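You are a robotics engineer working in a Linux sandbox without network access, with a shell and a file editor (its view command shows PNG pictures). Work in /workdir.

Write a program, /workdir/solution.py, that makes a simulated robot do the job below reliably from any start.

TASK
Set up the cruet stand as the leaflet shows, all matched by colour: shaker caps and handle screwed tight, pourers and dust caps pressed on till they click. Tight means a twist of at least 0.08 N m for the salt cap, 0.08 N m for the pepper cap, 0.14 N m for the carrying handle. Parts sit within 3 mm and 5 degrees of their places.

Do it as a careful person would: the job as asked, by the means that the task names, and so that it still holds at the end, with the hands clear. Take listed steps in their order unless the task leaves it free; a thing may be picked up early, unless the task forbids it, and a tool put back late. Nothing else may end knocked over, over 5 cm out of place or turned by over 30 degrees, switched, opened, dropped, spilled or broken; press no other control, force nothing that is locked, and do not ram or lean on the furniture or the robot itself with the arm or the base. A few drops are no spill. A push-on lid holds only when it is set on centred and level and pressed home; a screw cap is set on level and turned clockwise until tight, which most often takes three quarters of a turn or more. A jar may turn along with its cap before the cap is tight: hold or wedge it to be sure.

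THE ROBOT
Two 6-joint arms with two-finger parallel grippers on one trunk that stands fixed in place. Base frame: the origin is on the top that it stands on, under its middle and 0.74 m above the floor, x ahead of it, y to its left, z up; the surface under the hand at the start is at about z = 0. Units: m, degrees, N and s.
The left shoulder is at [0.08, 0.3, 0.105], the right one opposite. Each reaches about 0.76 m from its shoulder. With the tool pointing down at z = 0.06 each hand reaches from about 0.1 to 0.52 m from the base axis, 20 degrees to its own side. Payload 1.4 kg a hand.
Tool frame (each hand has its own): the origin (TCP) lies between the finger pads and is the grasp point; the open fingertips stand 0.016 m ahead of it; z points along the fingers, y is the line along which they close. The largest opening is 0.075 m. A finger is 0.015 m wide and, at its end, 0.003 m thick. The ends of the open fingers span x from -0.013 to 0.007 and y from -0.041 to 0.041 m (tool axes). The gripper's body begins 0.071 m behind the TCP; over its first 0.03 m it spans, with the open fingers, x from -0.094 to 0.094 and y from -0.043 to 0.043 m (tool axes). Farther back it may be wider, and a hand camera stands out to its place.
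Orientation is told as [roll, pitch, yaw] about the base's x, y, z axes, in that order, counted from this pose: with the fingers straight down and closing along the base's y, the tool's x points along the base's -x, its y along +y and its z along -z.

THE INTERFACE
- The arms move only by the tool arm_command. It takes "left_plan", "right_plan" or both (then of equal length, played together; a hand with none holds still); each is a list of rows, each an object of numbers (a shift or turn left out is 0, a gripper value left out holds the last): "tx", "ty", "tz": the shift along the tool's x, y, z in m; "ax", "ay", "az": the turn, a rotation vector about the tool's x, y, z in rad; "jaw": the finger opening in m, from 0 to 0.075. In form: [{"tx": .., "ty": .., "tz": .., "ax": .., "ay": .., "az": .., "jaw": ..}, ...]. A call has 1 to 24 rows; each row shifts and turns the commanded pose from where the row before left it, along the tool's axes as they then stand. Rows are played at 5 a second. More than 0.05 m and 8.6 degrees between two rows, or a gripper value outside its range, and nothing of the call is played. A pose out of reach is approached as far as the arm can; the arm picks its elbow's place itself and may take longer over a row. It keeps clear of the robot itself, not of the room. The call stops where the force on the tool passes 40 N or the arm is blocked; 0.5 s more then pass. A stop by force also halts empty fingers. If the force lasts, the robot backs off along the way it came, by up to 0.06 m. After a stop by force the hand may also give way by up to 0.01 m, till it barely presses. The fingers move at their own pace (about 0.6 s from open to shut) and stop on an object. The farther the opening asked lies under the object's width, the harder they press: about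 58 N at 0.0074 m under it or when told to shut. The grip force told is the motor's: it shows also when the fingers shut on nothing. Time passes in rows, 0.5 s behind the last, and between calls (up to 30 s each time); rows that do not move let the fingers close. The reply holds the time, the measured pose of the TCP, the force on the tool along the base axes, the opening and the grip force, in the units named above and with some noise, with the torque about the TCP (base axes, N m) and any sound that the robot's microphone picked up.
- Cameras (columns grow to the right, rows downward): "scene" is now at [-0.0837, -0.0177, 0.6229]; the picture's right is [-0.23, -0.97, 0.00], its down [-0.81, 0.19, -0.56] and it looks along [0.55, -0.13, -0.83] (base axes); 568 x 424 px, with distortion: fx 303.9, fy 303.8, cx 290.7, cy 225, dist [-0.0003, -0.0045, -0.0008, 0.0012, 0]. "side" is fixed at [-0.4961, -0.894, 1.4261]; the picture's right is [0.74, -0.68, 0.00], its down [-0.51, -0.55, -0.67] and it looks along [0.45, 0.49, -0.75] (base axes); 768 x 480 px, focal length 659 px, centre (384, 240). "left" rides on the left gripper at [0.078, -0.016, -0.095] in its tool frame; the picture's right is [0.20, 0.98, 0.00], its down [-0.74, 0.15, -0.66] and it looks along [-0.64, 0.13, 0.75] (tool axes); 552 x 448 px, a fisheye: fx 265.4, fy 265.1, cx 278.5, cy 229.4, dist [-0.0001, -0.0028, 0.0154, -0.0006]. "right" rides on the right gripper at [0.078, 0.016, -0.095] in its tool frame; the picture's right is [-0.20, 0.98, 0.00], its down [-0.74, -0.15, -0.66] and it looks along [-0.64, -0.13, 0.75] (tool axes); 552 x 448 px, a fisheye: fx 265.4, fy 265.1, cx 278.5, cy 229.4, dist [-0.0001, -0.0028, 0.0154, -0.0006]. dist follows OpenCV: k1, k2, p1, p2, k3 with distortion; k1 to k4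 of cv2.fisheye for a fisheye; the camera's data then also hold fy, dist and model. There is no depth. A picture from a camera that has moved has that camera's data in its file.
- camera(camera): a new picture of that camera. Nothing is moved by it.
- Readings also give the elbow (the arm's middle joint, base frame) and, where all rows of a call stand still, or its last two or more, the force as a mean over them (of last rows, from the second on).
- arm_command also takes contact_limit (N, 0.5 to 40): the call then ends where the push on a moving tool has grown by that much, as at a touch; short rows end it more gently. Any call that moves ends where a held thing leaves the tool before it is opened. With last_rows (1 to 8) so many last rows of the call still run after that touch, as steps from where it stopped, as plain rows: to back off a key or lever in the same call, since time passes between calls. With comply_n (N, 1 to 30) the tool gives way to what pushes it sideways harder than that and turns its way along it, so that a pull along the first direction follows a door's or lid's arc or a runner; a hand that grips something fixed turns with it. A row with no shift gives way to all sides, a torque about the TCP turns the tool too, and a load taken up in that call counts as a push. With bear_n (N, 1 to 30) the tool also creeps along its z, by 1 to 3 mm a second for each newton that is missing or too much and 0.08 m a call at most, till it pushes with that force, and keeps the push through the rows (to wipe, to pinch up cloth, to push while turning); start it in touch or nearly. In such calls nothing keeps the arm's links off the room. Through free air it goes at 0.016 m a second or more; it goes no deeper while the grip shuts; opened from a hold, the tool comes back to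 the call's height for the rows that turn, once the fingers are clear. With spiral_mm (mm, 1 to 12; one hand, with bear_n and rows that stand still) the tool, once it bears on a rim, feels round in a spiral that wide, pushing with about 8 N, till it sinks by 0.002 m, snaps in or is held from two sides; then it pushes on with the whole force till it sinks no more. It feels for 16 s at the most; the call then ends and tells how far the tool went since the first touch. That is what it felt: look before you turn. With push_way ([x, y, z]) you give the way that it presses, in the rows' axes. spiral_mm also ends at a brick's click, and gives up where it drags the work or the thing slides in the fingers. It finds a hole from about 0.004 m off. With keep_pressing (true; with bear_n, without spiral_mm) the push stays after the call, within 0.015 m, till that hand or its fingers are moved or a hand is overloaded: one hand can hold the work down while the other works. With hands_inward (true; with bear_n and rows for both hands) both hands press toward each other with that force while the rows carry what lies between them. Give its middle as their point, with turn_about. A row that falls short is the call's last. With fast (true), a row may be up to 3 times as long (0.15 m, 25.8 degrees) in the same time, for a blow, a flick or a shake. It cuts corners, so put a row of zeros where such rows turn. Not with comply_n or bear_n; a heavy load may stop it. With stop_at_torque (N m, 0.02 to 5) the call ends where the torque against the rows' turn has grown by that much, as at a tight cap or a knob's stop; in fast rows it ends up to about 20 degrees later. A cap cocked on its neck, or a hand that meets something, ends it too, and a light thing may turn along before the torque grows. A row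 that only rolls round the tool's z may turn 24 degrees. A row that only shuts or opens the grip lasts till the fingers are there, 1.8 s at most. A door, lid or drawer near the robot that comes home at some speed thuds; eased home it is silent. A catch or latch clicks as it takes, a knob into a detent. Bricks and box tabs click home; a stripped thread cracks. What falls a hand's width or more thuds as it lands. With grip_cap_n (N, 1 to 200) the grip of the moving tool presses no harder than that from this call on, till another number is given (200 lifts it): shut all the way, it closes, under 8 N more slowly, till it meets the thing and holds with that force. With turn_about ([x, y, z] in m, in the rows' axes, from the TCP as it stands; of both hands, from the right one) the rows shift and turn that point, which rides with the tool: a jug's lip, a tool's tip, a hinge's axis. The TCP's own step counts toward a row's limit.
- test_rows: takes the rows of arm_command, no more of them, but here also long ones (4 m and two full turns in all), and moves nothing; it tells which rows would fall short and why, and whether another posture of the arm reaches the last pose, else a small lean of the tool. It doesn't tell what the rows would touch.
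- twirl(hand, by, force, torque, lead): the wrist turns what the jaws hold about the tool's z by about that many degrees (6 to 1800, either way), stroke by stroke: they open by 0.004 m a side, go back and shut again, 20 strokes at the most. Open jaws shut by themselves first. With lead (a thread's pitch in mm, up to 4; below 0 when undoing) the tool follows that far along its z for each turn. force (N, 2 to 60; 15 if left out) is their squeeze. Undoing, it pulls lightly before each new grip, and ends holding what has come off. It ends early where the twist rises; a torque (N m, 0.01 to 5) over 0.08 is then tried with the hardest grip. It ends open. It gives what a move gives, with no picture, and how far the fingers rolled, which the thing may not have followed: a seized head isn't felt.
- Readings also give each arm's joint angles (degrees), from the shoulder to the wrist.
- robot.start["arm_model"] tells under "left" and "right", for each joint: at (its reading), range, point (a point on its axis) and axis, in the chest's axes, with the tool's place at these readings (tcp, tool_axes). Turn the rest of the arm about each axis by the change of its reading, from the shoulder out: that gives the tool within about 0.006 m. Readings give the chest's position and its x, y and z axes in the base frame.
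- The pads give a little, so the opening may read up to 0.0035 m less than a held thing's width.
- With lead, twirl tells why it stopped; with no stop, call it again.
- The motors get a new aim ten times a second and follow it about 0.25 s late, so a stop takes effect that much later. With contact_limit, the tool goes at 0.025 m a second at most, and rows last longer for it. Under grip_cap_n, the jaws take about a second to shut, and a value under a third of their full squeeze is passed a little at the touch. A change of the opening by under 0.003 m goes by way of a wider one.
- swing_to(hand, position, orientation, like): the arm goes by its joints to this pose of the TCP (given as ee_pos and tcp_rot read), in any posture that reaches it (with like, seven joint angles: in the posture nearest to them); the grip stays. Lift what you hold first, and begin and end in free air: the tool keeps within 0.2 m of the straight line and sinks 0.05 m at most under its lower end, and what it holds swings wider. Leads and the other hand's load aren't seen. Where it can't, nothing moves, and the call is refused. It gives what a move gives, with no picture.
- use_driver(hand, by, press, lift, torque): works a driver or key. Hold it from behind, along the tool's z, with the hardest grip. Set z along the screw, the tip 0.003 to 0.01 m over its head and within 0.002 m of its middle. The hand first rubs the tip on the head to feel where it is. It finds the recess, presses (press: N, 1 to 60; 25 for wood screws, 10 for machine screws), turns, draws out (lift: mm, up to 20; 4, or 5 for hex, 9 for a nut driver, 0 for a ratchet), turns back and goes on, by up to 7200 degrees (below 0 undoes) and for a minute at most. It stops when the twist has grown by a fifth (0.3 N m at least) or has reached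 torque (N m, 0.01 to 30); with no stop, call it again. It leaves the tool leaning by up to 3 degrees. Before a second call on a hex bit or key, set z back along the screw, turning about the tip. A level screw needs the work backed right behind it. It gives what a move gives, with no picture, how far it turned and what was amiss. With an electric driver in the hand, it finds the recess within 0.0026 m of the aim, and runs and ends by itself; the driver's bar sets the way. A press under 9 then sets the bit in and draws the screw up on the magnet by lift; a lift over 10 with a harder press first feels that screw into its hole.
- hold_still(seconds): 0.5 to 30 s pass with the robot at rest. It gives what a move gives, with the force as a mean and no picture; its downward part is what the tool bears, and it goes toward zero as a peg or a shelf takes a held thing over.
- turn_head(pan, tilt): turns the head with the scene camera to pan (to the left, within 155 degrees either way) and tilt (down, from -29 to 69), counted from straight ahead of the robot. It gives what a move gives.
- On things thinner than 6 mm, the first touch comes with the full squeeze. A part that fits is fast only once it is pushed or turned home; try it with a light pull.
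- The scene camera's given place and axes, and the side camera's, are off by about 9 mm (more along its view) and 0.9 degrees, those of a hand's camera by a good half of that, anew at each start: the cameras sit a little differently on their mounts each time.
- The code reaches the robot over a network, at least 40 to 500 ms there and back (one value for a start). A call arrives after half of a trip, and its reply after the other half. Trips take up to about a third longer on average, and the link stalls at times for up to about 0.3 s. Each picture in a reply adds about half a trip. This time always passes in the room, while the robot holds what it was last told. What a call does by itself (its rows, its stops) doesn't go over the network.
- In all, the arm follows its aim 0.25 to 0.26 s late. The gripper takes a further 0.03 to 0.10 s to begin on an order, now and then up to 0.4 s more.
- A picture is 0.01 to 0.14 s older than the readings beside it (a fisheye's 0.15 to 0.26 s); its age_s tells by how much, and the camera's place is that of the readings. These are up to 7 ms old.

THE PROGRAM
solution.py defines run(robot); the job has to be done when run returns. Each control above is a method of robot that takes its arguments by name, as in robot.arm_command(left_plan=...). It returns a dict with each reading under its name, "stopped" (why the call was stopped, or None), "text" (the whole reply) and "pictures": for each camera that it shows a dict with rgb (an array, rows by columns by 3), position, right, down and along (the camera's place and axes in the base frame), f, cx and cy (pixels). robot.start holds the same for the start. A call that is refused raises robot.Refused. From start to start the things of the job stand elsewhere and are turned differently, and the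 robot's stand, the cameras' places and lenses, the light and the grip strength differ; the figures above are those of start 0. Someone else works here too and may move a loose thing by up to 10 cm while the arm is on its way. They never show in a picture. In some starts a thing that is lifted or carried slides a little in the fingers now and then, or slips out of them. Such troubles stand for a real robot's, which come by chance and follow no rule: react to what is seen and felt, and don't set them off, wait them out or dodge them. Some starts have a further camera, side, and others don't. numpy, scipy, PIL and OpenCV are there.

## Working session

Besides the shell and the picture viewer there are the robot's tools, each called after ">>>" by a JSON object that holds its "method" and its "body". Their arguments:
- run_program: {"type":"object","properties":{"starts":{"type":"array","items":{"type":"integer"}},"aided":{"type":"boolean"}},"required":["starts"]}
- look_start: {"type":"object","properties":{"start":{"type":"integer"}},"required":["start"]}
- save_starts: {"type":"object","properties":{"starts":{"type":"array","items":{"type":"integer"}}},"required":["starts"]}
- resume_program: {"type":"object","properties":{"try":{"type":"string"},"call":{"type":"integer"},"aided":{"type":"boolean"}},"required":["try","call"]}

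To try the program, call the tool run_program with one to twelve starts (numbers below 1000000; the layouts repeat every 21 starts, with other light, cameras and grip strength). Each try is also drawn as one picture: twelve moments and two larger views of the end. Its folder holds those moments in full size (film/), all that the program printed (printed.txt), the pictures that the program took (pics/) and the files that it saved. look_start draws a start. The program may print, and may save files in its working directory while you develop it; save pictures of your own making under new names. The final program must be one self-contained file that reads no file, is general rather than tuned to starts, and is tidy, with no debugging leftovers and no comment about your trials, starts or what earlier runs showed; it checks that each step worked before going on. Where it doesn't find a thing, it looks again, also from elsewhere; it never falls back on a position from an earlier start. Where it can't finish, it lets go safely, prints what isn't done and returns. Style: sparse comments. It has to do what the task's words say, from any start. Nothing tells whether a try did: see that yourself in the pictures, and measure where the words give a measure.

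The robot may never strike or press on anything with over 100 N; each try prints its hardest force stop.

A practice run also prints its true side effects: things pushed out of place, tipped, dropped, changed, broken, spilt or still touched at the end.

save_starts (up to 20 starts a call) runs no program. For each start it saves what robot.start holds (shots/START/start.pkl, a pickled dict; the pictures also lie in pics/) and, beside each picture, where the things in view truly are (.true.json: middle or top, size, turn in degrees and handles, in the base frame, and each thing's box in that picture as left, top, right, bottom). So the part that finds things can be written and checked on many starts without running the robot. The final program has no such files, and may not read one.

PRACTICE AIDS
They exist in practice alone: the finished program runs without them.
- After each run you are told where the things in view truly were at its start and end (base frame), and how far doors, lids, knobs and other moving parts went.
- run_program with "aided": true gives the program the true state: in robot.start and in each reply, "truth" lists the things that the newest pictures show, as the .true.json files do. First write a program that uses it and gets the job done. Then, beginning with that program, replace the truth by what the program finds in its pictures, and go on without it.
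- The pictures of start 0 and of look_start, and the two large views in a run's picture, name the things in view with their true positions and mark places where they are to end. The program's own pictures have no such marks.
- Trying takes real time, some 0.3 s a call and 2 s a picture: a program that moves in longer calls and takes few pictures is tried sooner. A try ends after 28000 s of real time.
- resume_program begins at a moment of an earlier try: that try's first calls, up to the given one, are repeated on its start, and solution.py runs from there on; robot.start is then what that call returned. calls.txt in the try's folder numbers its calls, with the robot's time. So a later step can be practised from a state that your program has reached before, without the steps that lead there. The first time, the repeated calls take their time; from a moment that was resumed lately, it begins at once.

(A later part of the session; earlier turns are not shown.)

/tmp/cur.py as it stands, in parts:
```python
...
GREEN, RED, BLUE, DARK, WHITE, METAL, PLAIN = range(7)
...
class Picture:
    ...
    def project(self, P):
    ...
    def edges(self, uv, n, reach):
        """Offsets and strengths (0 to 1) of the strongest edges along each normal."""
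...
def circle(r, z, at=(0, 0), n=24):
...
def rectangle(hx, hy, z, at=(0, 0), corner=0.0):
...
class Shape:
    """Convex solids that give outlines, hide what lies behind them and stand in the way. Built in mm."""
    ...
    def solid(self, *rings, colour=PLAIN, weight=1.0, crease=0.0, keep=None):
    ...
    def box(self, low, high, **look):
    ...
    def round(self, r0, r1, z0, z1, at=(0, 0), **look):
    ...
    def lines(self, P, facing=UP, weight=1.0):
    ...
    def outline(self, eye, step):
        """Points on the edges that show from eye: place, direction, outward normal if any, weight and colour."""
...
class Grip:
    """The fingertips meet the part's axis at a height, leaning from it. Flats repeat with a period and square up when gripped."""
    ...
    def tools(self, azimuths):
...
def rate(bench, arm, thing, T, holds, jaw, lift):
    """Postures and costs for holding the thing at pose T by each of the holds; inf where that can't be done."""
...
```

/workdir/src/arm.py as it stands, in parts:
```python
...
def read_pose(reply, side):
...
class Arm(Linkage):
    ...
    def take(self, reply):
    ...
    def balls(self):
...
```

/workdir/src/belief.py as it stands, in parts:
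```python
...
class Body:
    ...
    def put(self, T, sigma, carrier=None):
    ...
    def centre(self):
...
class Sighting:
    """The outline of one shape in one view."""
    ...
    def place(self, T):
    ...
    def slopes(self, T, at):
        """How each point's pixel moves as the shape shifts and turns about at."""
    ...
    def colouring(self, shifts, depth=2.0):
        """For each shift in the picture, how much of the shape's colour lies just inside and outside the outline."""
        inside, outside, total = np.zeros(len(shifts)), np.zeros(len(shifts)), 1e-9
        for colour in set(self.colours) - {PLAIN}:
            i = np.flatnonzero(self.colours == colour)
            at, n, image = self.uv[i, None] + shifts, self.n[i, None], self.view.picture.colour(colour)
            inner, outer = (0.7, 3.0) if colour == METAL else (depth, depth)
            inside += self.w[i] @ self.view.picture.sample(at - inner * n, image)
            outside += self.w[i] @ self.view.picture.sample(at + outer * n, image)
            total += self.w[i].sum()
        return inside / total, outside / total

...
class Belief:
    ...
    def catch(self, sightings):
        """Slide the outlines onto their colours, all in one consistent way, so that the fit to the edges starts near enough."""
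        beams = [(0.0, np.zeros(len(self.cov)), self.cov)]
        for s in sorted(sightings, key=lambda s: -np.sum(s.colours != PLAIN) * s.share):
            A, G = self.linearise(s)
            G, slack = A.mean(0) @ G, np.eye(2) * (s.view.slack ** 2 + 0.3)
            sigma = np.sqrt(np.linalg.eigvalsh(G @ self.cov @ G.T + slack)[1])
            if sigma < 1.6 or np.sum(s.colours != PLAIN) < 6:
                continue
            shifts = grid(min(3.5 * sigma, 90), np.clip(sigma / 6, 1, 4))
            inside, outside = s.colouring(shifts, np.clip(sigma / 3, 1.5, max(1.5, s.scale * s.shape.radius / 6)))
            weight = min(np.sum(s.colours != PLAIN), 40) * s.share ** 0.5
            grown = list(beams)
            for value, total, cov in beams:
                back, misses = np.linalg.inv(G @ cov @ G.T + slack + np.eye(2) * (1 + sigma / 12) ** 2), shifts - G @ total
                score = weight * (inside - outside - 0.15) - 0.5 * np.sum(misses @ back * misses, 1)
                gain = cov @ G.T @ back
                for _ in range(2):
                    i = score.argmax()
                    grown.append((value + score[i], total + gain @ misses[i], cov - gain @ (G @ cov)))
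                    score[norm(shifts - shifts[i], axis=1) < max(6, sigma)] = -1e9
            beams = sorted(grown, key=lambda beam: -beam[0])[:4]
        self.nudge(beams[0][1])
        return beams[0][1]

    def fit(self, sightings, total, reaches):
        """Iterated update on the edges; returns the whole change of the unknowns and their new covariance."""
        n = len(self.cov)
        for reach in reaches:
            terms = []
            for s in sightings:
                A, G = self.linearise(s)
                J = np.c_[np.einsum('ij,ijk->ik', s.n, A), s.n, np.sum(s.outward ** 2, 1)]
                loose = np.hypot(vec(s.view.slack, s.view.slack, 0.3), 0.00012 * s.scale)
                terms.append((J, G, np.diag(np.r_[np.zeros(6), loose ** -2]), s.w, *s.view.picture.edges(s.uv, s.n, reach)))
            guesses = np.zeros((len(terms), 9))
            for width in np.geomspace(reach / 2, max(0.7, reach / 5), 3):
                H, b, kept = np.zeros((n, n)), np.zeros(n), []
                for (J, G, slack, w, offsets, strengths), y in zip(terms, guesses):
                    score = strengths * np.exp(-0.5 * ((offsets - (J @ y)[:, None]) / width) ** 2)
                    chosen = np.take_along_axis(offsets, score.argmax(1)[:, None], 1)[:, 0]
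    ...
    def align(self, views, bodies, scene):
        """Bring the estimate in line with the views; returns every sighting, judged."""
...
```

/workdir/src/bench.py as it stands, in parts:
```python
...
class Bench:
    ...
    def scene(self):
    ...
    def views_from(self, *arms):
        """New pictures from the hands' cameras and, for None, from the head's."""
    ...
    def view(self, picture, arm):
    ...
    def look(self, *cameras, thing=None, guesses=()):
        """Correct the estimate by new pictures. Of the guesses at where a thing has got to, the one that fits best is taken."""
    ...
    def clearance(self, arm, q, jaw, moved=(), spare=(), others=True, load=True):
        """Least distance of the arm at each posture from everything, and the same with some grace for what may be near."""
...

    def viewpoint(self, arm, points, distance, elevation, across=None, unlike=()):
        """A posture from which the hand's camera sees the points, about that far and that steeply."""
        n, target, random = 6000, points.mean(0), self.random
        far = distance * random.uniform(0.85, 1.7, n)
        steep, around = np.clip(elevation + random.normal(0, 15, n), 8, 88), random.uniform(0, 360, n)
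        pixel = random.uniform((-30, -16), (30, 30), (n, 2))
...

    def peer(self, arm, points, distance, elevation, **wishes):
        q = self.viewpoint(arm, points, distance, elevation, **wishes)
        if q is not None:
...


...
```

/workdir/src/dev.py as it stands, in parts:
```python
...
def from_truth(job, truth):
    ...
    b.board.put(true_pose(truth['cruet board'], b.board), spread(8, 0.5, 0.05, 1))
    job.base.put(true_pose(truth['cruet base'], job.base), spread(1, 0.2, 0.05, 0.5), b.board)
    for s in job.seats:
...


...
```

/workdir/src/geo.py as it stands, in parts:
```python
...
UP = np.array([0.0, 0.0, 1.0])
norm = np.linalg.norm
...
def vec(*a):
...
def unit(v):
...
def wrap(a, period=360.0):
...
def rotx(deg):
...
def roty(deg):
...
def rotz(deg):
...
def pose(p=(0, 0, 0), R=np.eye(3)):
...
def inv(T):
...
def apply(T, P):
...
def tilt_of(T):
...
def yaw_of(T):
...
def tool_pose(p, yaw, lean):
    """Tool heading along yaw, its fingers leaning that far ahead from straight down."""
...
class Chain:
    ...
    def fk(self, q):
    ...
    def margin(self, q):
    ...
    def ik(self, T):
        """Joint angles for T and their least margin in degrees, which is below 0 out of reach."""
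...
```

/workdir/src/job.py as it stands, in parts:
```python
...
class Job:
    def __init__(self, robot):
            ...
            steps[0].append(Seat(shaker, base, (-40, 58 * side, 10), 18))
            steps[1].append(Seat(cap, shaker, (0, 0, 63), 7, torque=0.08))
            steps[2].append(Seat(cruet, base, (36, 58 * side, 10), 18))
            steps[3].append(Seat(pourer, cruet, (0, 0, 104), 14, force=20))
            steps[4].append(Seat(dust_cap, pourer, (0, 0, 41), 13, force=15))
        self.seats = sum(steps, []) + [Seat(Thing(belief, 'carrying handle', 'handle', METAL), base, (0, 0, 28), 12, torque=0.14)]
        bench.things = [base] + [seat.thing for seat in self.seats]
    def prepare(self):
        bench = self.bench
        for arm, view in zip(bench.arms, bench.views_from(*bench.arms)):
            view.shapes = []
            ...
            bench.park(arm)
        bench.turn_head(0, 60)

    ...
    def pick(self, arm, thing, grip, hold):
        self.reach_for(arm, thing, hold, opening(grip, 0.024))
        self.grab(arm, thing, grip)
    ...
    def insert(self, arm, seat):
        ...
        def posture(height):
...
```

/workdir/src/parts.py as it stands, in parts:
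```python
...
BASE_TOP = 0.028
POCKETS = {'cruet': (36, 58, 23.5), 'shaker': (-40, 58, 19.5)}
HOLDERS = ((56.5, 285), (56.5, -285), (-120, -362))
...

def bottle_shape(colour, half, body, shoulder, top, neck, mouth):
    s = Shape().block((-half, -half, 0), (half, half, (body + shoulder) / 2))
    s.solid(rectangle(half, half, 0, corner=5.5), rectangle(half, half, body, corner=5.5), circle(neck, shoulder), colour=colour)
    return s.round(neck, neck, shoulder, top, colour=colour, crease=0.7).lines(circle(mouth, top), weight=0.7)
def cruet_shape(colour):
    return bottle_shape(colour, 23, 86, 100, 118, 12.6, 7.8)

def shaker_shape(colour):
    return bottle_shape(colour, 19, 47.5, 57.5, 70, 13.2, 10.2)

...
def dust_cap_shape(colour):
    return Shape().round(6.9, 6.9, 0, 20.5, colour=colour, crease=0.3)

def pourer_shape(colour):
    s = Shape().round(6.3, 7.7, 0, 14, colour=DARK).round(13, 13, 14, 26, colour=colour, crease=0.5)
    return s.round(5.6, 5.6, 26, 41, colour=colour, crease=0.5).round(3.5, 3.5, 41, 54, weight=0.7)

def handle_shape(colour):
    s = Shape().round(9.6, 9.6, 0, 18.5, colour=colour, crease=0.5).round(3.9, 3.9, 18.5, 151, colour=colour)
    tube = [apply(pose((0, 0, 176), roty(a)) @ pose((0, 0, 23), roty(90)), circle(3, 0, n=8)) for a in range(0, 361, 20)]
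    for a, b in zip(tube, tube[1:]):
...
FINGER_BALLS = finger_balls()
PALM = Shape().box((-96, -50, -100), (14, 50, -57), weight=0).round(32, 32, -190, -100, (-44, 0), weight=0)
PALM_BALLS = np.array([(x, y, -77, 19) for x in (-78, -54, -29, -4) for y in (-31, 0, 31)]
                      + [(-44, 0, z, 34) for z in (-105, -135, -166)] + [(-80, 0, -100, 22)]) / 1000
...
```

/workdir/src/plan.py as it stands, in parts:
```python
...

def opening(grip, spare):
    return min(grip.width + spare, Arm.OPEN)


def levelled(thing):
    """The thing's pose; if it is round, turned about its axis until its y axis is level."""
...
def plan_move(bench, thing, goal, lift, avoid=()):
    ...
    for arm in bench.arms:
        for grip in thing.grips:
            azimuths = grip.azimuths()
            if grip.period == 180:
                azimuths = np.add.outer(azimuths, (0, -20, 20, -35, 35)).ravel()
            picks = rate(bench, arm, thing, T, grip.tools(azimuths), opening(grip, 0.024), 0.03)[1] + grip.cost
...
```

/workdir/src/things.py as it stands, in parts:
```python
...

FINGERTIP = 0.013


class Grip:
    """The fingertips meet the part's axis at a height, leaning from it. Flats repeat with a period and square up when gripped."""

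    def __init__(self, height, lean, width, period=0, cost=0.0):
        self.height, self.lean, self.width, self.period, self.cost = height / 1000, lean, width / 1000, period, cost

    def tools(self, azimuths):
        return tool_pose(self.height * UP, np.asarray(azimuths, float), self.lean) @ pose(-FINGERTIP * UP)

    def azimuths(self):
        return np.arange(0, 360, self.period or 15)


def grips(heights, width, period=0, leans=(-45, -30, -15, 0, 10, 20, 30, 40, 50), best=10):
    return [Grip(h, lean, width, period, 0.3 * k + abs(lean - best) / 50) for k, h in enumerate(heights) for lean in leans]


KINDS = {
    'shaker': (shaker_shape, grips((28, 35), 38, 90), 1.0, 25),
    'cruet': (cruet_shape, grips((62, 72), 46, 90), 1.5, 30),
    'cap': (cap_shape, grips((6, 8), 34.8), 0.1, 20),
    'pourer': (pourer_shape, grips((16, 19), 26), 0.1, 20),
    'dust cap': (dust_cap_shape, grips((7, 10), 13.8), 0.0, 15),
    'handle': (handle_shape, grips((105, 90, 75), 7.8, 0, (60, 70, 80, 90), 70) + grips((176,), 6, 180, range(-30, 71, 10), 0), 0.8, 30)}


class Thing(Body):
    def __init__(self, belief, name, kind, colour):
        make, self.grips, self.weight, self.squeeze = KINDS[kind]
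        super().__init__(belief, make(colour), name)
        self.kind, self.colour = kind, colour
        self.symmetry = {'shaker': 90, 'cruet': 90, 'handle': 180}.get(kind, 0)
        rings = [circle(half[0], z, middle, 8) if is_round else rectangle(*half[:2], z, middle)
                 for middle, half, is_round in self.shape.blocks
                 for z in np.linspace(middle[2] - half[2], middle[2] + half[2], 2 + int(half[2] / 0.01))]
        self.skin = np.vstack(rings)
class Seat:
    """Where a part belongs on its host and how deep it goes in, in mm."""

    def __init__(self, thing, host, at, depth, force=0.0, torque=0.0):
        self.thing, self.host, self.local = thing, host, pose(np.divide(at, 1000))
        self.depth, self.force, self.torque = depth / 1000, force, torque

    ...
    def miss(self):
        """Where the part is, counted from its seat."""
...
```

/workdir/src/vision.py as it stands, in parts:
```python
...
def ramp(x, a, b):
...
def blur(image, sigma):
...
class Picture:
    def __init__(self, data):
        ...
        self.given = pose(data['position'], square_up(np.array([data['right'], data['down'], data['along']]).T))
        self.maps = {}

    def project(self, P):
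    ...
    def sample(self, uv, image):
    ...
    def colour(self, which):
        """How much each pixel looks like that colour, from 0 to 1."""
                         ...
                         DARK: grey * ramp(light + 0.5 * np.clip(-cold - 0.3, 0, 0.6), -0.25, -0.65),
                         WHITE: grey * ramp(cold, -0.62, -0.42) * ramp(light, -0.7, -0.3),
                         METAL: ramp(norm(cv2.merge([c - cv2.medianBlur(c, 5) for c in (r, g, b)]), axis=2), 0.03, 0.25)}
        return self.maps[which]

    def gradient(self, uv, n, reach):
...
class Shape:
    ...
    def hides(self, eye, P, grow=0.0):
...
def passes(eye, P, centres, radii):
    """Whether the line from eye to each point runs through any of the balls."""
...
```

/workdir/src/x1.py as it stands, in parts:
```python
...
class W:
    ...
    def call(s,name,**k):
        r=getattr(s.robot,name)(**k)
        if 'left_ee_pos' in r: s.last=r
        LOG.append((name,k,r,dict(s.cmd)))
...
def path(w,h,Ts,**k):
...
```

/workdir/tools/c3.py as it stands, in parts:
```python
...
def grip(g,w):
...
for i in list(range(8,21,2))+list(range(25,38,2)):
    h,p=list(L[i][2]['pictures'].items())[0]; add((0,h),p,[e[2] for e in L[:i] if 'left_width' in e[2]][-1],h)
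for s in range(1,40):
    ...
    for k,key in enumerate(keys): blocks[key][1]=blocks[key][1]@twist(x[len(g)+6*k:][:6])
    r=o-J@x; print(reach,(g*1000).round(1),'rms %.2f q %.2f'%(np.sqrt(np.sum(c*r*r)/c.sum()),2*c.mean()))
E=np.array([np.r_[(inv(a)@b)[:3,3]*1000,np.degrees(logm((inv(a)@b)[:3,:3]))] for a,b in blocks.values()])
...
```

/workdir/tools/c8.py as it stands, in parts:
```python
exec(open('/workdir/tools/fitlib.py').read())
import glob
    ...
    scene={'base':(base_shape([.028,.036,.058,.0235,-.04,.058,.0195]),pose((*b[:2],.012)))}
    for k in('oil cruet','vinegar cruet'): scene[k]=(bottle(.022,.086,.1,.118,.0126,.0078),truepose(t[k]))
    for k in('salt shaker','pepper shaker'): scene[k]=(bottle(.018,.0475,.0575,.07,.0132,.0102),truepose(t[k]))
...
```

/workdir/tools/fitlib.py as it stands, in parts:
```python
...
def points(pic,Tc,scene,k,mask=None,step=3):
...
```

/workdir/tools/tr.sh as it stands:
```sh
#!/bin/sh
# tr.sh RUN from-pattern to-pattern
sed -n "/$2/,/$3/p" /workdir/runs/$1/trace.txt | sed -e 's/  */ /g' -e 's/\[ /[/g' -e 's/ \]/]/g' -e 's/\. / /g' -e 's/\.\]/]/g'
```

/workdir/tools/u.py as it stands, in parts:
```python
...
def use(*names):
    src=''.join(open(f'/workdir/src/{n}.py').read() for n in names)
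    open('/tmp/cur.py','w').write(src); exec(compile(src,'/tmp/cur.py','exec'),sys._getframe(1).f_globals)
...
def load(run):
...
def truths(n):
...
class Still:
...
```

```bash
cd /workdir
python - <<'E'
import sys; sys.path.insert(0,'/workdir/tools')
from u import *
L=load('012_start0'); last=None
for i,(n,k,r) in enumerate(L):
    if 'heard' in r: print(i,repr(r['heard']))
    for t in r.get('truth',[]):
        if t['name']=='cruet base' and (t['centre'],t['yaw'])!=last: last=(t['centre'],t['yaw']); print(i,last,end='; ')
E
python tools/ov.py 012_start0 3 520 350 354 357 374 375 525 >/dev/null
```

```text
0 ([0.407, -0.038, 0.032], -90.0); 333 'snap'
399 ([0.408, -0.038, 0.032], -90.0); 494 ([0.408, -0.037, 0.032], -90.0); 532 ([0.409, -0.037, 0.032], -90.0); 
```

View /workdir/out/m.png

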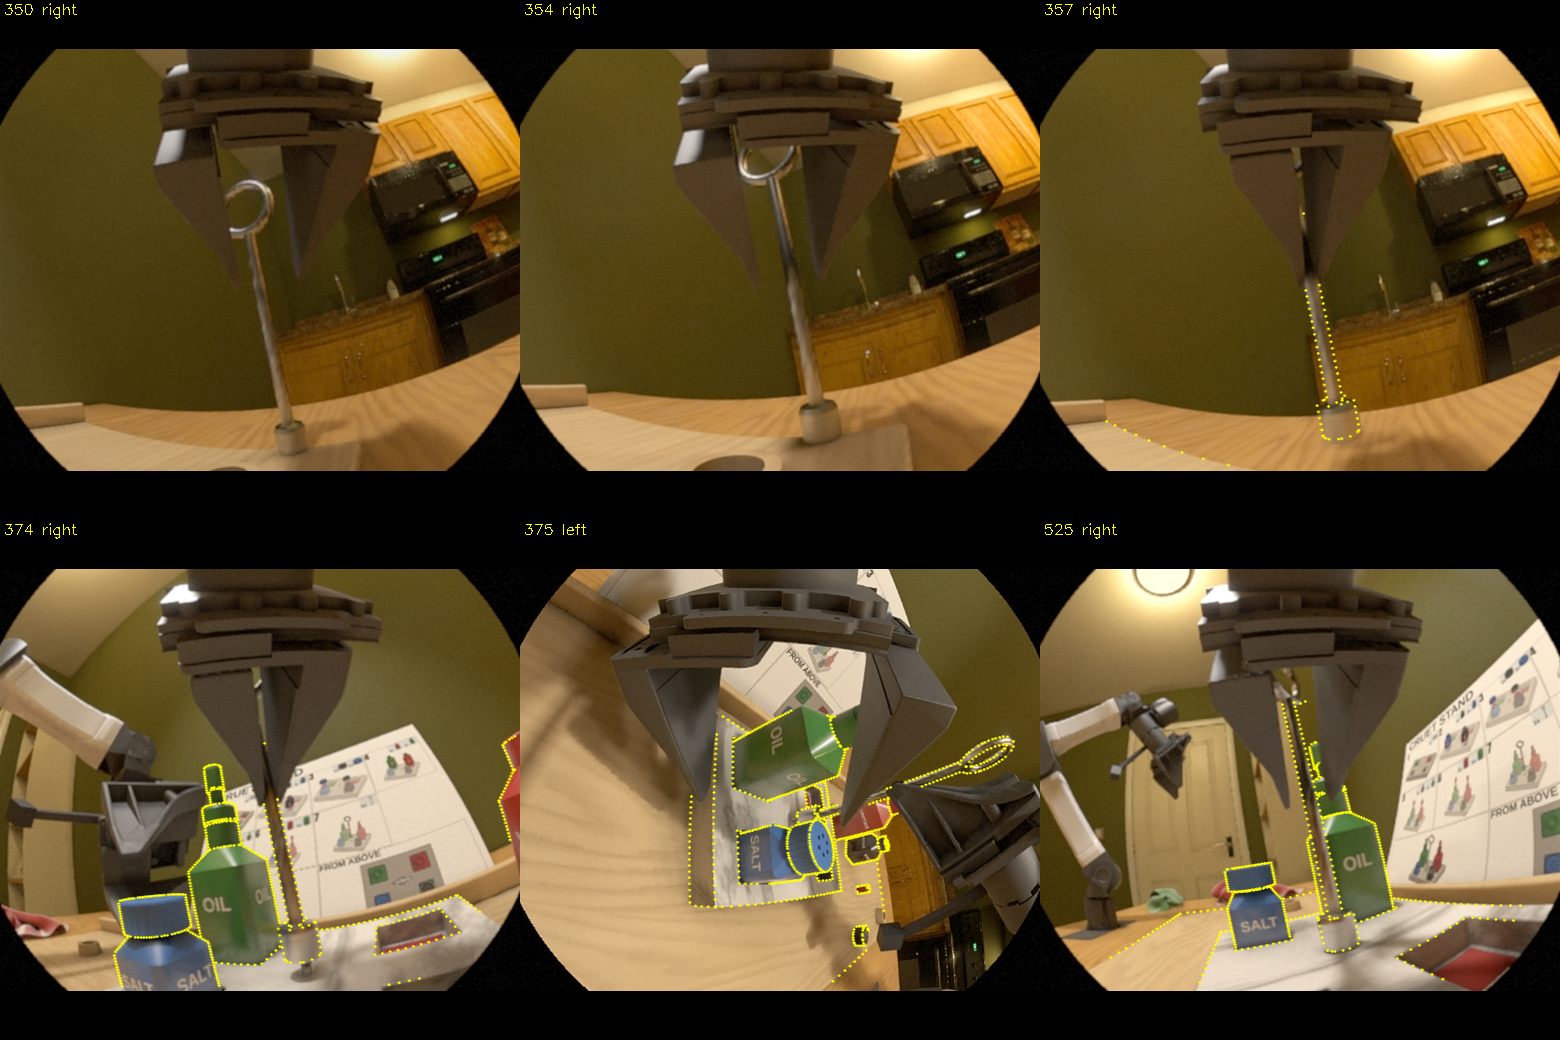

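```bash
cd /workdir; python - <<'E'
import sys; sys.path.insert(0,'/workdir/tools')
from u import *
use('geo','vision','parts','belief','arm','bench','things','plan','job','dev')
L=load('012_start1')
for i in list(range(197,210)):
    n,k,r=L[i]
    if n=='camera': continue
    t=[t for t in r['truth'] if t['name']=='oil cruet']
    if t: print(i,r['time_s'],list(k)[:1],len(k.get('left_plan',[])),(inv(read_pose(r,'left'))@np.r_[t[0]['centre'],1])[:3]*1000,t[0]['tilt'],r['left_width'],r['left_gripper_force'],r['left_wrist_force'])
for n in (0,6,17,4):
    job=Job(Still(n)); b=job.bench; b.keep_high=False; from_truth(job,truths(n))
    for s in job.seats: s.thing.put(s.pose(),np.zeros(6),s.host)
    print(n,job.base.pose()[:2,3])
    def longest(ok):
        s=''.join('1' if o else '0' for o in np.r_[ok,ok]); return min(max(map(len,s.split('0')))-1,72)*5
    s=job.seats[-1]
    for arm in b.arms:
        print('  ring',arm.side,{(l):longest(rate(b,arm,s.thing,s.pose(),Grip(172,l,6).tools(np.arange(0,360,5)),.075,0)[1]<5) for l in (20,30,40,45,50,55,60,70)})
    for s in job.seats[4:]: s.thing.local=None
    for s,arm in zip(job.seats[2:4],b.arms):
        print('  cap',arm.side,{(l):longest(rate(b,arm,s.thing,s.pose(),Grip(6,l,35).tools(np.arange(0,360,5)),.055,0)[1]<5) for l in (-20,-10,0,10,20,30,40,50)})
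E
```

```text
198 368.0 ['left_plan'] 1 [ 0.91 -5.15  9.17] 0 0.0459 25.8 [-0.2, -0.6, 3.0]
199 369.9 ['left_plan'] 6 [ 7.82 -6.7  31.21] 1 0.0456 27.5 [-8.7, 2.6, -5.9]
201 374.4 ['left_plan'] 15 [ 8.91 -9.32 33.47] 2 0.0456 26.7 [-8.4, 7.3, -4.2]
202 379.9 ['right_plan'] 0 [ 8.68 -9.74 33.29] 2 0.0456 26.8 [-8.9, 7.1, -4.9]
205 382.9 ['left_plan'] 7 [  9.29 -11.24  31.82] 2 0.0456 27.7 [5.2, -3.7, 12.3]
206 384.9 ['left_plan'] 7 [  9.55 -11.34  31.56] 2 0.0454 27.5 [2.0, -2.9, 12.3]
207 386.9 ['left_plan'] 7 [  9.54 -11.18  31.48] 2 0.0454 27.7 [1.9, -2.1, 13.8]
208 389.0 ['left_plan'] 7 [  9.39 -10.9   30.42] 2 0.0454 27.1 [2.3, -3.4, 16.7]
209 391.1 ['left_plan'] 7 [  9.97 -10.51  31.12] 2 0.0456 27.2 [2.5, -2.4, 16.5]
0 [ 0.41 -0.04]
  ring left {20: -5, 30: -5, 40: 70, 45: 90, 50: 100, 55: 110, 60: 115, 70: 120}
  ring right {20: -5, 30: 45, 40: 95, 45: 105, 50: 110, 55: 115, 60: 115, 70: 120}
  cap left {-20: 20, -10: 20, 0: -5, 10: 115, 20: 145, 30: 155, 40: 155, 50: 145}
  cap right {-20: 35, -10: 35, 0: 45, 10: 185, 20: 170, 30: 165, 40: 155, 50: 150}
6 [ 0.41 -0.09]
  ring left {20: -5, 30: -5, 40: 30, 45: 65, 50: 85, 55: 95, 60: 105, 70: 115}
  ring right {20: -5, 30: 65, 40: 95, 45: 105, 50: 110, 55: 115, 60: 115, 70: 120}
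  cap left {-20: 15, -10: 5, 0: -5, 10: -5, 20: 125, 30: 140, 40: 145, 50: 145}
  cap right {-20: 40, -10: 40, 0: 100, 10: 210, 20: 180, 30: 170, 40: 160, 50: 150}
17 [0.41 0.11]
  ring left {20: -5, 30: 70, 40: 100, 45: 105, 50: 110, 55: 115, 60: 115, 70: 115}
  ring right {20: -5, 30: -5, 40: -5, 45: 50, 50: 70, 55: 90, 60: 100, 70: 110}
  cap left {-20: 40, -10: 45, 0: 235, 10: 215, 20: 185, 30: 170, 40: 160, 50: 155}
  cap right {-20: 10, -10: -5, 0: -5, 10: -5, 20: 110, 30: 130, 40: 140, 50: 140}
4 [ 0.36 -0.04]
  ring left {20: -5, 30: 35, 40: 90, 45: 100, 50: 110, 55: 115, 60: 115, 70: 120}
  ring right {20: -5, 30: 65, 40: 100, 45: 105, 50: 110, 55: 115, 60: 115, 70: 115}
  cap left {-20: 30, -10: 30, 0: 30, 10: 175, 20: 165, 30: 165, 40: 155, 50: 155}
  cap right {-20: 40, -10: 45, 0: 240, 10: 220, 20: 185, 30: 170, 40: 160, 50: 150}
```

```bash
cd /workdir
python - <<'E'
import sys; sys.path.insert(0,'/workdir/tools')
from u import *
T=truths(0)
print({k:T[k]['size'] for k in T})
E
python tools/ov.py 012_start0 4 400 273:oil_po:60 288:oil_po:70 289:oil_po:50 304:oil_po:50 305:oil_po:40 330:oil_du:55 331:oil_du:40 347:oil_du:40 >/dev/null
```

```text
Traceback (most recent call last):
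  File "<stdin>", line 4, in <module>
KeyError: 'size'
```

View /workdir/out/m.png

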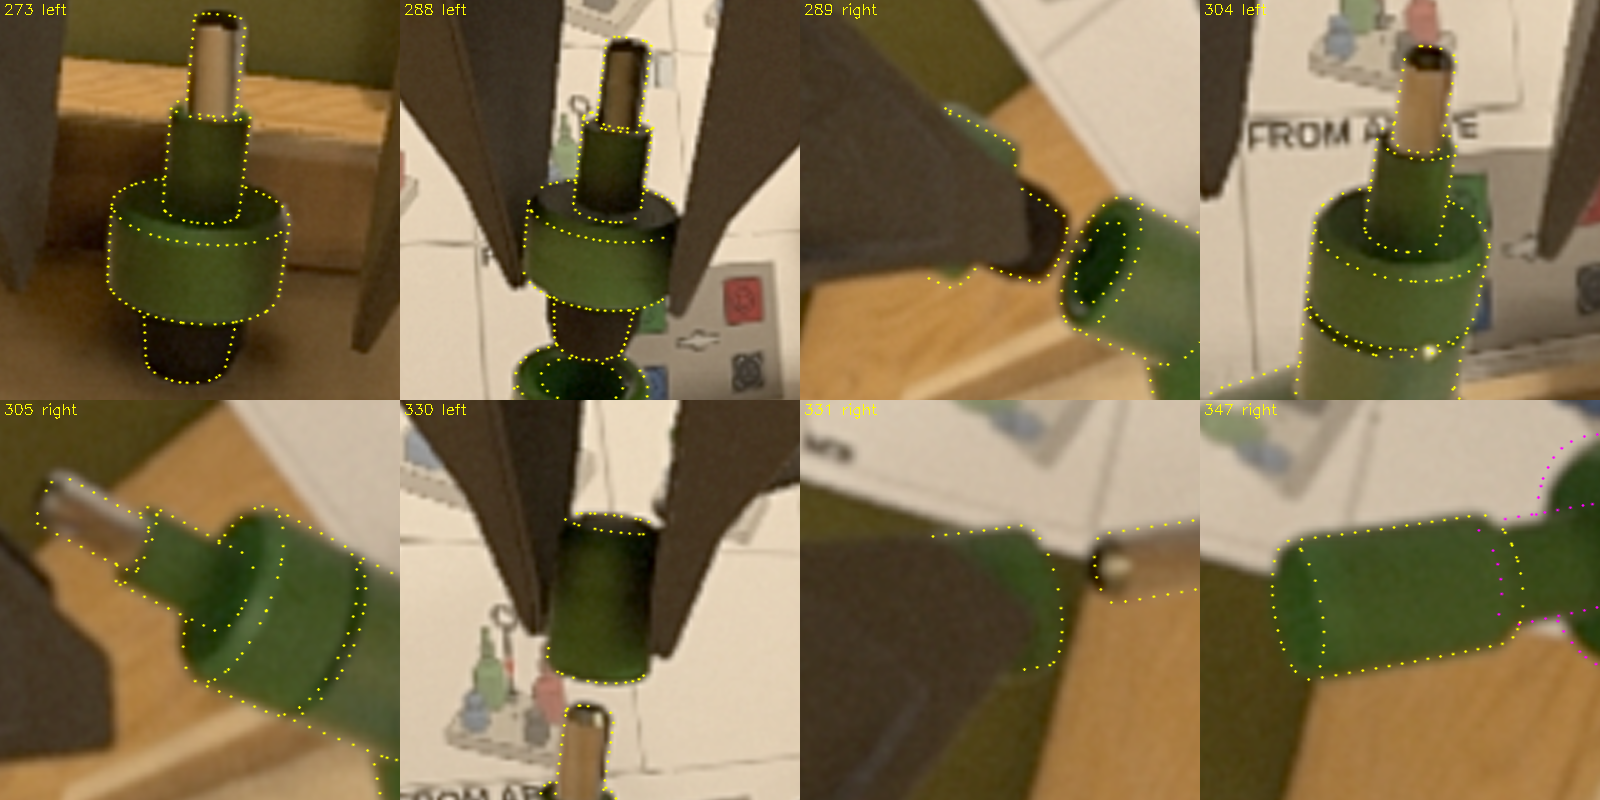

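```bash
cd /workdir; cat > tools/replay.py <<'E'
"""replays the belief part of a logged try; cb(job, index, views, sightings, truth) after each look"""
from u import *
SRC=[n for n in 'geo vision parts belief arm bench find things plan job dev'.split() if os.path.exists(f'/workdir/src/{n}.py')]
use(*SRC)
time.sleep=lambda s:None
def replay(L,cb,upto=10**9):
    class Rp:
        start=L[0][2]; i=0
        def camera(s,camera): s.i+=1; assert L[s.i][1]['camera']==camera; return L[s.i][2]
    r=Rp(); job=Job(r); b=job.bench; M=b.belief.members; truth={}
    def un(x):
        k,v=x
        if k=='member': return M[v]
        if k=='list': return [un(y) for y in v]
        if k=='grip': g=Grip(0,0,0); vars(g).update(v); return g
        return v
    done=-1
    while r.i<min(len(L),upto):
        if done<r.i:
            done=r.i
            for t in L[r.i][2].get('truth',[]): truth[t['name']]=t
            for cls,name,me,a,k in L[r.i][2].get('events',[]):
                a=un(a); k={n:un(v) for n,v in k.items()}
                if cls=='Body':
                    if r.i==0: continue
                    getattr(un(me),name)(*a,**k)
                elif cls=='Job': getattr(job,name)(*a,**k)
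                elif name=='views_from':
                    for arm,v in zip(a,b.views_from(*a)):
                        if r.i<3: v.shapes=[]; b.belief.align([v],arm.fingers,[])
                else:
                    S=b.look(*a,**k)
                    for t in L[r.i][2].get('truth',[]): truth[t['name']]=t
                    cb(job,r.i,b.views[-len(a):],S,truth)
            if done<r.i: continue
        r.i+=1
        if r.i>=len(L): break
        n,k,rep=L[r.i]
        if n=='turn_head': b.head.local=None
        if 'left_ee_pos' in rep: [a.take(rep) for a in b.arms]
    return job
E
cat > tools/shape.py <<'E'
"""fit shape parameters to close-ups"""
from replay import *
from scipy.optimize import least_squares
def bottle(c):
    def f(half,corner,body,shoulder,top,neck,mouth):
        s=Shape(); s.solid(rectangle(half,half,0,corner=corner),rectangle(half,half,body,corner=corner),circle(neck,shoulder),colour=c)
        return s.round(neck,neck,shoulder,top,colour=c,crease=.7).lines(circle(mouth,top),weight=.7)
    return f
def pourer(r0,r1,z1,rf,z2,rc,z3,rs):
    s=Shape().round(r0,r1,0,z1,colour=DARK).round(rf,rf,z1,z2,colour=GREEN,crease=.5)
    return s.round(rc,rc,z2,z3,colour=GREEN,crease=.5).round(rs,rs,z3,54,weight=.7)
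def handle(rf,hf,rr,zc,R,t):
    s=Shape().round(rf,rf,0,hf,colour=METAL,crease=.5).round(rr,rr,hf,zc-R-2,colour=METAL)
    tube=[apply(pose((0,0,zc),roty(a))@pose((0,0,R),roty(90)),circle(t,0,n=8)) for a in range(0,361,20)]
    for a,b in zip(tube,tube[1:]):
        way=unit(b.mean(0)-a.mean(0)); s.solid(a,b,colour=METAL,keep=lambda p,q:abs(unit(p-q)@way)>.95)
    return s
def base(hx,hy,cx,cy,ch,sx,sy,sh):
    s=Shape().box((-hx,-hy,0),(hx,hy,28),colour=WHITE,weight=.6,crease=.8)
    for x,y,h in ((cx,cy,ch),(sx,sy,sh)): s.lines(rectangle(h,h,28,(x,y))).lines(rectangle(h,h,28,(x,-y)))
    return s
K={'shaker':(bottle(BLUE),[19,5.5,47.5,57.5,70,13.2,10.2],[4]),'cruet':(bottle(GREEN),[23,5.5,86,100,118,12.6,7.8],[4]),
   'pourer':(pourer,[6.3,7.7,14,13,26,5.6,41,3.5],[]),'cap':(lambda r,h:Shape().round(r,r,0,h,colour=BLUE,crease=.5),[17.4,16],[]),
   'dust cap':(lambda r,h:Shape().round(r,r,0,h,colour=GREEN,crease=.3),[6.9,20.5],[]),'handle':(handle,[9.6,18.5,3.9,176,23,3],[]),'base':(base,[75,100,36,58,23.5,-40,58,19.5],[0,1])}
data={k:[] for k in K}
def cb(job,i,views,S,truth):
    for s in S:
        k=getattr(s.body,'kind',s.body.name)
        if k in K and s.scale>1100 and s.support>.4 and len(s.P)>25:
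            others=[(b.shape,inv(s.view.pose())@b.pose()) for b in job.bench.scene() if b is not s.body]
            data[k].append((s.view,inv(s.view.pose())@s.body.pose(),others))
for run in sys.argv[1:]: replay(load(run),cb)
class B:
    def __init__(s,shape,T): s.shape=shape; s.T=T
    def pose(s): return s.T
for k,(make,p,fixed) in K.items():
    p=np.array(p,float); D=data[k][::max(1,len(data[k])//60)]; Ts=[d[1] for d in D]
    for it in range(3):
        sh=make(*p); ds=[make(*(p+.2*e)) for e in np.eye(len(p))]; H=np.diag([1e4 if j in fixed else 1. for j in range(len(p))]); g=np.zeros(len(p)); res=[]
        for n,((v,_,others),M) in enumerate(zip(D,Ts)):
            V=v.pose(); T=V@M; s=Sighting(v,sh,T,[B(a,V@m) for a,m in others],1.5).place(T)
            if len(s.P)<10: continue
            A=np.einsum('ij,ijk->ik',s.n,s.slopes(T,apply(T,sh.middle))); eye=apply(inv(M),np.zeros(3)); cols=[]
            from scipy.spatial import cKDTree
            for d in ds:
                P=d.outline(eye,.15/s.scale)[0]; uv=v.picture.project(apply(M,P)); j=cKDTree(P).query(s.P)[1]
                cols.append(np.clip(np.sum((uv[j]-s.uv)*s.n,1)/.2,-s.scale/500,s.scale/500))
            J=np.c_[A,np.array(cols).T]; off,st=v.picture.edges(s.uv,s.n,3); sc=st*np.exp(-.5*(off/1.0)**2); y=np.take_along_axis(off,sc.argmax(1)[:,None],1)[:,0]; w=sc.max(1)*s.w
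            h=(J.T*w)@J; h[:6,:6]+=np.diag(np.r_[[1/.0004**2]*3,[1/.015**2]*3])*3; b=(J.T*w)@y; X=np.linalg.solve(h[:6,:6],np.c_[h[:6,6:],b[:6]])
            H+=h[6:,6:]-h[6:,:6]@X[:,:-1]; g+=b[6:]-h[6:,:6]@X[:,-1]; res.append(np.sqrt(w@y**2/w.sum()))
        p=p+1.3*np.linalg.solve(H,g)
    print(k,len(D),p,'rms %.2f'%np.mean(res),flush=True)
E
time python tools/shape.py 012_start0 012_start1; python - <<'E'
import sys; sys.path.insert(0,'/workdir/tools')
from u import *
T=truths(0); print({k:T[k].get('size') for k in T})
E
```

```text
shaker 81 [18.61  4.55 47.64 57.59 70.02 13.13  9.95] rms 0.60
cruet 79 [ 23.15   6.92  85.33 100.2  118.    12.67   8.46] rms 0.59
pourer 71 [ 6.8   9.76 13.97 12.84 25.74  5.33 40.48  3.28] rms 0.61
cap 68 [17.34 15.91] rms 0.47
dust cap 37 [ 7.04 20.12] rms 0.49
handle 71 [  9.64  18.6    3.86 175.56  22.7    2.72] rms 0.58
base 73 [ 75.02 100.    35.83  58.14  23.64 -39.95  58.18  19.77] rms 0.44
{'oil cruet': [0.046, 0.046, 0.118], 'vinegar cruet': [0.046, 0.046, 0.118], 'salt shaker': [0.038, 0.038, 0.07], 'pepper shaker': [0.038, 0.038, 0.07], 'oil pourer': [0.026, 0.026, 0.054], 'oil dust cap': [0.015, 0.015, 0.021], 'vinegar pourer': [0.026, 0.026, 0.054], 'vinegar dust cap': [0.015, 0.015, 0.021], 'salt cap': [0.035, 0.035, 0.016], 'pepper cap': [0.035, 0.035, 0.016], 'carrying handle': [0.052, 0.02, 0.202], 'cruet base': [0.2, 0.15, 0.04], 'cruet board': [0.86, 0.33, 0.038], 'red striped towel': None, 'cruet leaflet': [0.42, 0.193, 0.265]}
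real	1m36.721s
user	2m20.966s
sys	0m2.563s
```

```bash
cd /workdir; python - <<'E'
s=open('src/parts.py').read()
s=s.replace("(36, 58, 23.5)","(36, 58, 23.7)").replace("(-40, 58, 19.5)","(-40, 58, 19.8)")
s=s.replace("def bottle_shape(colour, half, body,","def bottle_shape(colour, half, corner, body,").replace("corner=5.5","corner=corner")
s=s.replace("colour, 23, 86, 100, 118, 12.6, 7.8","colour, 23, 6.5, 85.5, 100, 118, 12.65, 8.45").replace("colour, 19, 47.5, 57.5, 70, 13.2, 10.2","colour, 18.8, 5, 47.6, 57.6, 70, 13.1, 10")
s=s.replace("round(6.9, 6.9, 0, 20.5","round(7.15, 7.15, 0, 20.5")
s=s.replace("round(6.3, 7.7, 0, 14, colour=DARK).round(13, 13, 14, 26,","round(6.9, 9, 0, 14, colour=DARK).round(12.9, 12.9, 14, 25.8,").replace("round(5.6, 5.6, 26, 41, colour=colour, crease=0.5).round(3.5, 3.5, 41, 54","round(5.35, 5.35, 25.8, 40.7, colour=colour, crease=0.5).round(3.3, 3.3, 40.7, 54")
s=s.replace("round(9.6, 9.6, 0, 18.5","round(9.7, 9.7, 0, 18.5").replace("circle(3, 0, n=8)","circle(2.9, 0, n=8)")
open('src/parts.py','w').write(s)

s=open('src/vision.py').read()
s=s.replace('''ramp(light, -0.7, -0.3),
                         METAL: ramp(norm(cv2.merge([c - cv2.medianBlur(c, 5) for c in (r, g, b)]), axis=2), 0.03, 0.25)}
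        return self.maps[which]
''','''ramp(light, -0.7, -0.3)}
        return self.maps[which]

    def grain(self, uv, n):
        """How strongly the picture changes across each normal and along it, from 0 to 1."""
        if self.tensor is None:
            x, y = [cv2.Sobel(self.rgb, cv2.CV_32F, *d) / 8 / np.sqrt(self.rgb.mean(2, keepdims=True) / 100 + 0.25) for d in ((1, 0), (0, 1))]
            t = cv2.merge([np.mean(a * b, 2) for a, b in ((x, x), (x, y), (y, y))])
            self.tensor = blur(t / (t[..., :1] + t[..., 2:] + 16), 0.7)
        t = self.sample(uv, self.tensor)
        across = t[..., 0] * n[..., 0] ** 2 + 2 * t[..., 1] * n[..., 0] * n[..., 1] + t[..., 2] * n[..., 1] ** 2
        return across, t[..., 0] + t[..., 2] - across
''').replace("        self.maps = {}\n","        self.maps, self.tensor = {}, None\n")
open('src/vision.py','w').write(s)

s=open('src/belief.py').read()
old=s[s.index("            at, n, image = self.uv[i, None]"):s.index("            total += self.w[i].sum()")]
s=s.replace(old,'''            at, n, picture = self.uv[i, None] + shifts, self.n[i, None], self.view.picture
            if colour == METAL:
                inner, outer = picture.grain(at, n)
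            else:
                inner, outer = [picture.sample(at + d * n, picture.colour(colour)) for d in (-depth, depth)]
            inside += self.w[i] @ inner
            outside += self.w[i] @ outer
''')
s=s.replace("np.clip(sigma / 6, 1, 4))","np.clip(sigma / 6, 1, 1.5 if METAL in s.colours else 4))")
open('src/belief.py','w').write(s)

s=open('src/bench.py').read()
old=s[s.index("    def viewpoint("):s.index("    def peer(")]
s=s.replace(old,'''    def viewpoint(self, arm, points, distance, elevation, through=(), unlike=()):
        """A posture from which the hand's camera sees the points, about that far and that steeply."""
        n, target, random, other = 12000, points.mean(0), self.random, self.other(arm)
        shapes = [(b.shape, inv(b.pose())) for b in self.scene() + other.fingers if b not in through] + [(PALM, inv(other.pose()))]
        own = [(f.shape, pose((0, -sign * arm.OPEN / 2, 0))) for f, sign in zip(arm.fingers, (1, -1))] + [(PALM, np.eye(4))]
        links = other.balls()[2 * len(FINGER_BALLS) + len(PALM_BALLS):]

        def rank(q):
            T = arm.chain.fk(q)
            eyes, P = apply(T, arm.camera.local[:3, 3]), apply(inv(T), points)
            rays, way = unit(apply(inv(arm.camera.local), P)), unit(target - eyes)
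            hidden = (rays[..., 2] < 0.58) | (np.abs(rays[..., 1]) > 0.71)
            for shape, M in own:
                hidden |= shape.hides(apply(M, arm.camera.local[:3, 3]), apply(M, P.reshape(-1, 3)), 0.003).reshape(hidden.shape)
            for k, point in enumerate(points):
                hidden[:, k] |= passes(point, eyes, links[:, :3], links[:, 3])
                for shape, M in shapes:
                    hidden[:, k] |= shape.hides(apply(M, point), apply(M, eyes))
            cost = 6 * hidden.mean(1) + 2.5 * np.abs(np.log(norm(target - eyes, axis=1) / distance)) + 0.15 * np.abs(q - arm.posture()).sum(1)
            cost += ((np.degrees(np.arcsin(-way[:, 2])) - elevation) / 22) ** 2 + 4 * (1 - rays.mean(1) @ vec(0, -0.26, 0.966))
            for eye in unlike:
                cost += 4 * (way @ unit(target - eye)) ** 2
            best = np.argsort(cost)[:250]
            return q[best[self.clearance(arm, q[best], arm.OPEN)[0] > 0.018]]

        R = rotz(random.uniform(0, 360, n)) @ roty(90 + np.clip(elevation + random.normal(0, 15, n), 8, 88)) @ rotz(random.uniform(0, 360, n))
        eyes = target - R[..., 2] * distance * random.uniform(0.9, 1.8, (n, 1))
        q, margins = arm.chain.ik(pose(eyes, R @ roty(random.uniform(-35, 35, n)) @ rotx(random.uniform(-40, 5, n))) @ inv(arm.camera.local))
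        q = q[margins > 5][:1200]
        for step in (6, 3, 0):
            q = rank(q)[:20] if len(q) else q
            if len(q) and step:
                near = np.repeat(q, 400 // len(q), 0)
                near += np.radians(step) * random.normal(size=near.shape)
                q = np.vstack([q, near[arm.chain.margin(near) > 5]])
        return q[0] if len(q) else None

''')
open('src/bench.py','w').write(s)

s=open('src/things.py').read()
a=s.index("FINGERTIP"); b=s.index("class Thing")
s=s[:a]+'''class Grip:
    """The part's axis, at a height, runs between the pads so far ahead of the TCP; the hand leans from that axis.
    Flats repeat with a period and square up when gripped. In mm and degrees."""

    def __init__(self, height, lean, cost, width, period=0, ahead=13, span=None):
        self.lean, self.cost, self.period = lean, cost, period
        self.height, self.width, self.ahead, self.span = vec(height, width, ahead, span or width) / 1000

    def tools(self, azimuths):
        return tool_pose(self.height * UP, np.asarray(azimuths, float), self.lean) @ pose(-self.ahead * UP)

    def azimuths(self):
        return np.arange(0, 360, self.period or 15)

    def opening(self, spare):
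        return min(self.span + spare, Arm.OPEN)


def grips(heights, leans, best, *rest, cost=0.0, **options):
    return [Grip(h, lean, cost + 0.3 * k + abs(lean - best) / 50, *rest, **options) for k, h in enumerate(heights) for lean in leans]


STEEP = (-40, -30, -15, 0, 10, 20, 30, 40, 50)
ASKEW = (-135, -125, -110, -90, -70, -55, 60, 75, 90, 110, 125, 135, 150, 180, -150)
KINDS = {
    'shaker': (shaker_shape, grips((28, 34), STEEP, 10, 38, 90) + grips((30,), ASKEW, 90, 38, 90, 5, cost=2), 1.0, 40),
    'cruet': (cruet_shape, grips((55, 66), STEEP, 10, 46, 90) + grips((55,), ASKEW, 90, 46, 90, 5, cost=2), 1.5, 45),
    'cap': (cap_shape, grips((6, 8), STEEP, 10, 35) + grips((8,), ASKEW, 90, 35, ahead=12, cost=2), 0.1, 25),
    'pourer': (pourer_shape, grips((16, 19), STEEP, 10, 26) + grips((20,), ASKEW, 90, 26, ahead=11, cost=2), 0.1, 25),
    'dust cap': (dust_cap_shape, grips((8, 11), STEEP, 10, 15) + grips((11,), ASKEW, 90, 15, cost=2), 0.0, 20),
    'handle': (handle_shape, grips((100, 85), (60, 70, 80, 90), 70, 7.8, ahead=9) + grips((100, 80), (70, 80, 90, -90), 70, 7.8, cost=1)
               + grips((176,), range(-30, 71, 10), 30, 6, 180, 0, 52, cost=1), 0.8, 50)}


'''+s[b:]
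s=s.replace("def __init__(self, thing, host, at, depth, force=0.0, torque=0.0):","def __init__(self, thing, host, at, depth, rest=0, pitch=0, snaps=False):")
s=s.replace("self.depth, self.force, self.torque = depth / 1000, force, torque","self.depth, self.rest, self.pitch = vec(depth, rest, pitch) / 1000\n        self.snaps, self.done = snaps, False")
s=s.replace('"""Where a part belongs on its host and how deep it goes in, in mm."""','"""Where a part belongs on its host, how deep it goes in and how high it rests until it is fastened, in mm."""')
s+='''
    def height(self):
        return self.miss()[2, 3]

    def level(self, height=None):
        """The pose on the seat's axis at a height, by default the part's own, turned as the part is."""
        M = self.miss()
        yaw = yaw_of(M) - (wrap(yaw_of(M), 90) if self.thing.symmetry == 90 else 0)
        return self.pose() @ pose((M[2, 3] if height is None else height) * UP, rotz(yaw))

    def entered(self):
        M = self.miss()
        return -0.003 < M[2, 3] < self.depth - 0.002 and norm(M[:2, 3]) < 0.003 and tilt_of(M) < 8
'''
open('src/things.py','w').write(s)
s=open('src/plan.py').read()
s=s.replace('''def opening(grip, spare):
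    return min(grip.width + spare, Arm.OPEN)


''','').replace("opening(grip, ","grip.opening(")
s=s.replace('''        for grip in thing.grips:
''','''        for grip in thing.grips:
            if best and grip.cost > best[0]:
                continue
''')
open('src/plan.py','w').write(s)
E
cat > /tmp/t.py <<'E'
import sys; sys.path.insert(0,'/workdir/tools')
from replay import *
def cb(job,i,views,S,truth):
    if 345<i<380: print(i,[(s.body.name[:8],round(s.support,2),round(s.contrast,2)) for s in S if 'hand' in s.body.name or 'board' in s.body.name],1000*(job.seats[-1].thing.centre()-truth['carrying handle']['centre']))
replay(load('012_start0'),cb,380)
E
sed -i 's/, force=20)/, snaps=True)/; s/, force=15)/, snaps=True)/; s/, torque=0.08)/)/; s/, torque=0.14)/)/' src/job.py; python /tmp/t.py
```

```text
Traceback (most recent call last):
  File "/tmp/t.py", line 5, in <module>
    replay(load('012_start0'),cb,380)
    ~~~~~~^^^^^^^^^^^^^^^^^^^^^^^^^^^
  File "/workdir/tools/replay.py", line 23, in replay
    a=un(a); k={n:un(v) for n,v in k.items()}
  File "/workdir/tools/replay.py", line 14, in un
    if k=='list': return [un(y) for y in v]
                          ~~^^^
  File "/workdir/tools/replay.py", line 15, in un
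    if k=='grip': g=Grip(0,0,0); vars(g).update(v); return g
                    ~~~~^^^^^^^
TypeError: Grip.__init__() missing 1 required positional argument: 'width'
```

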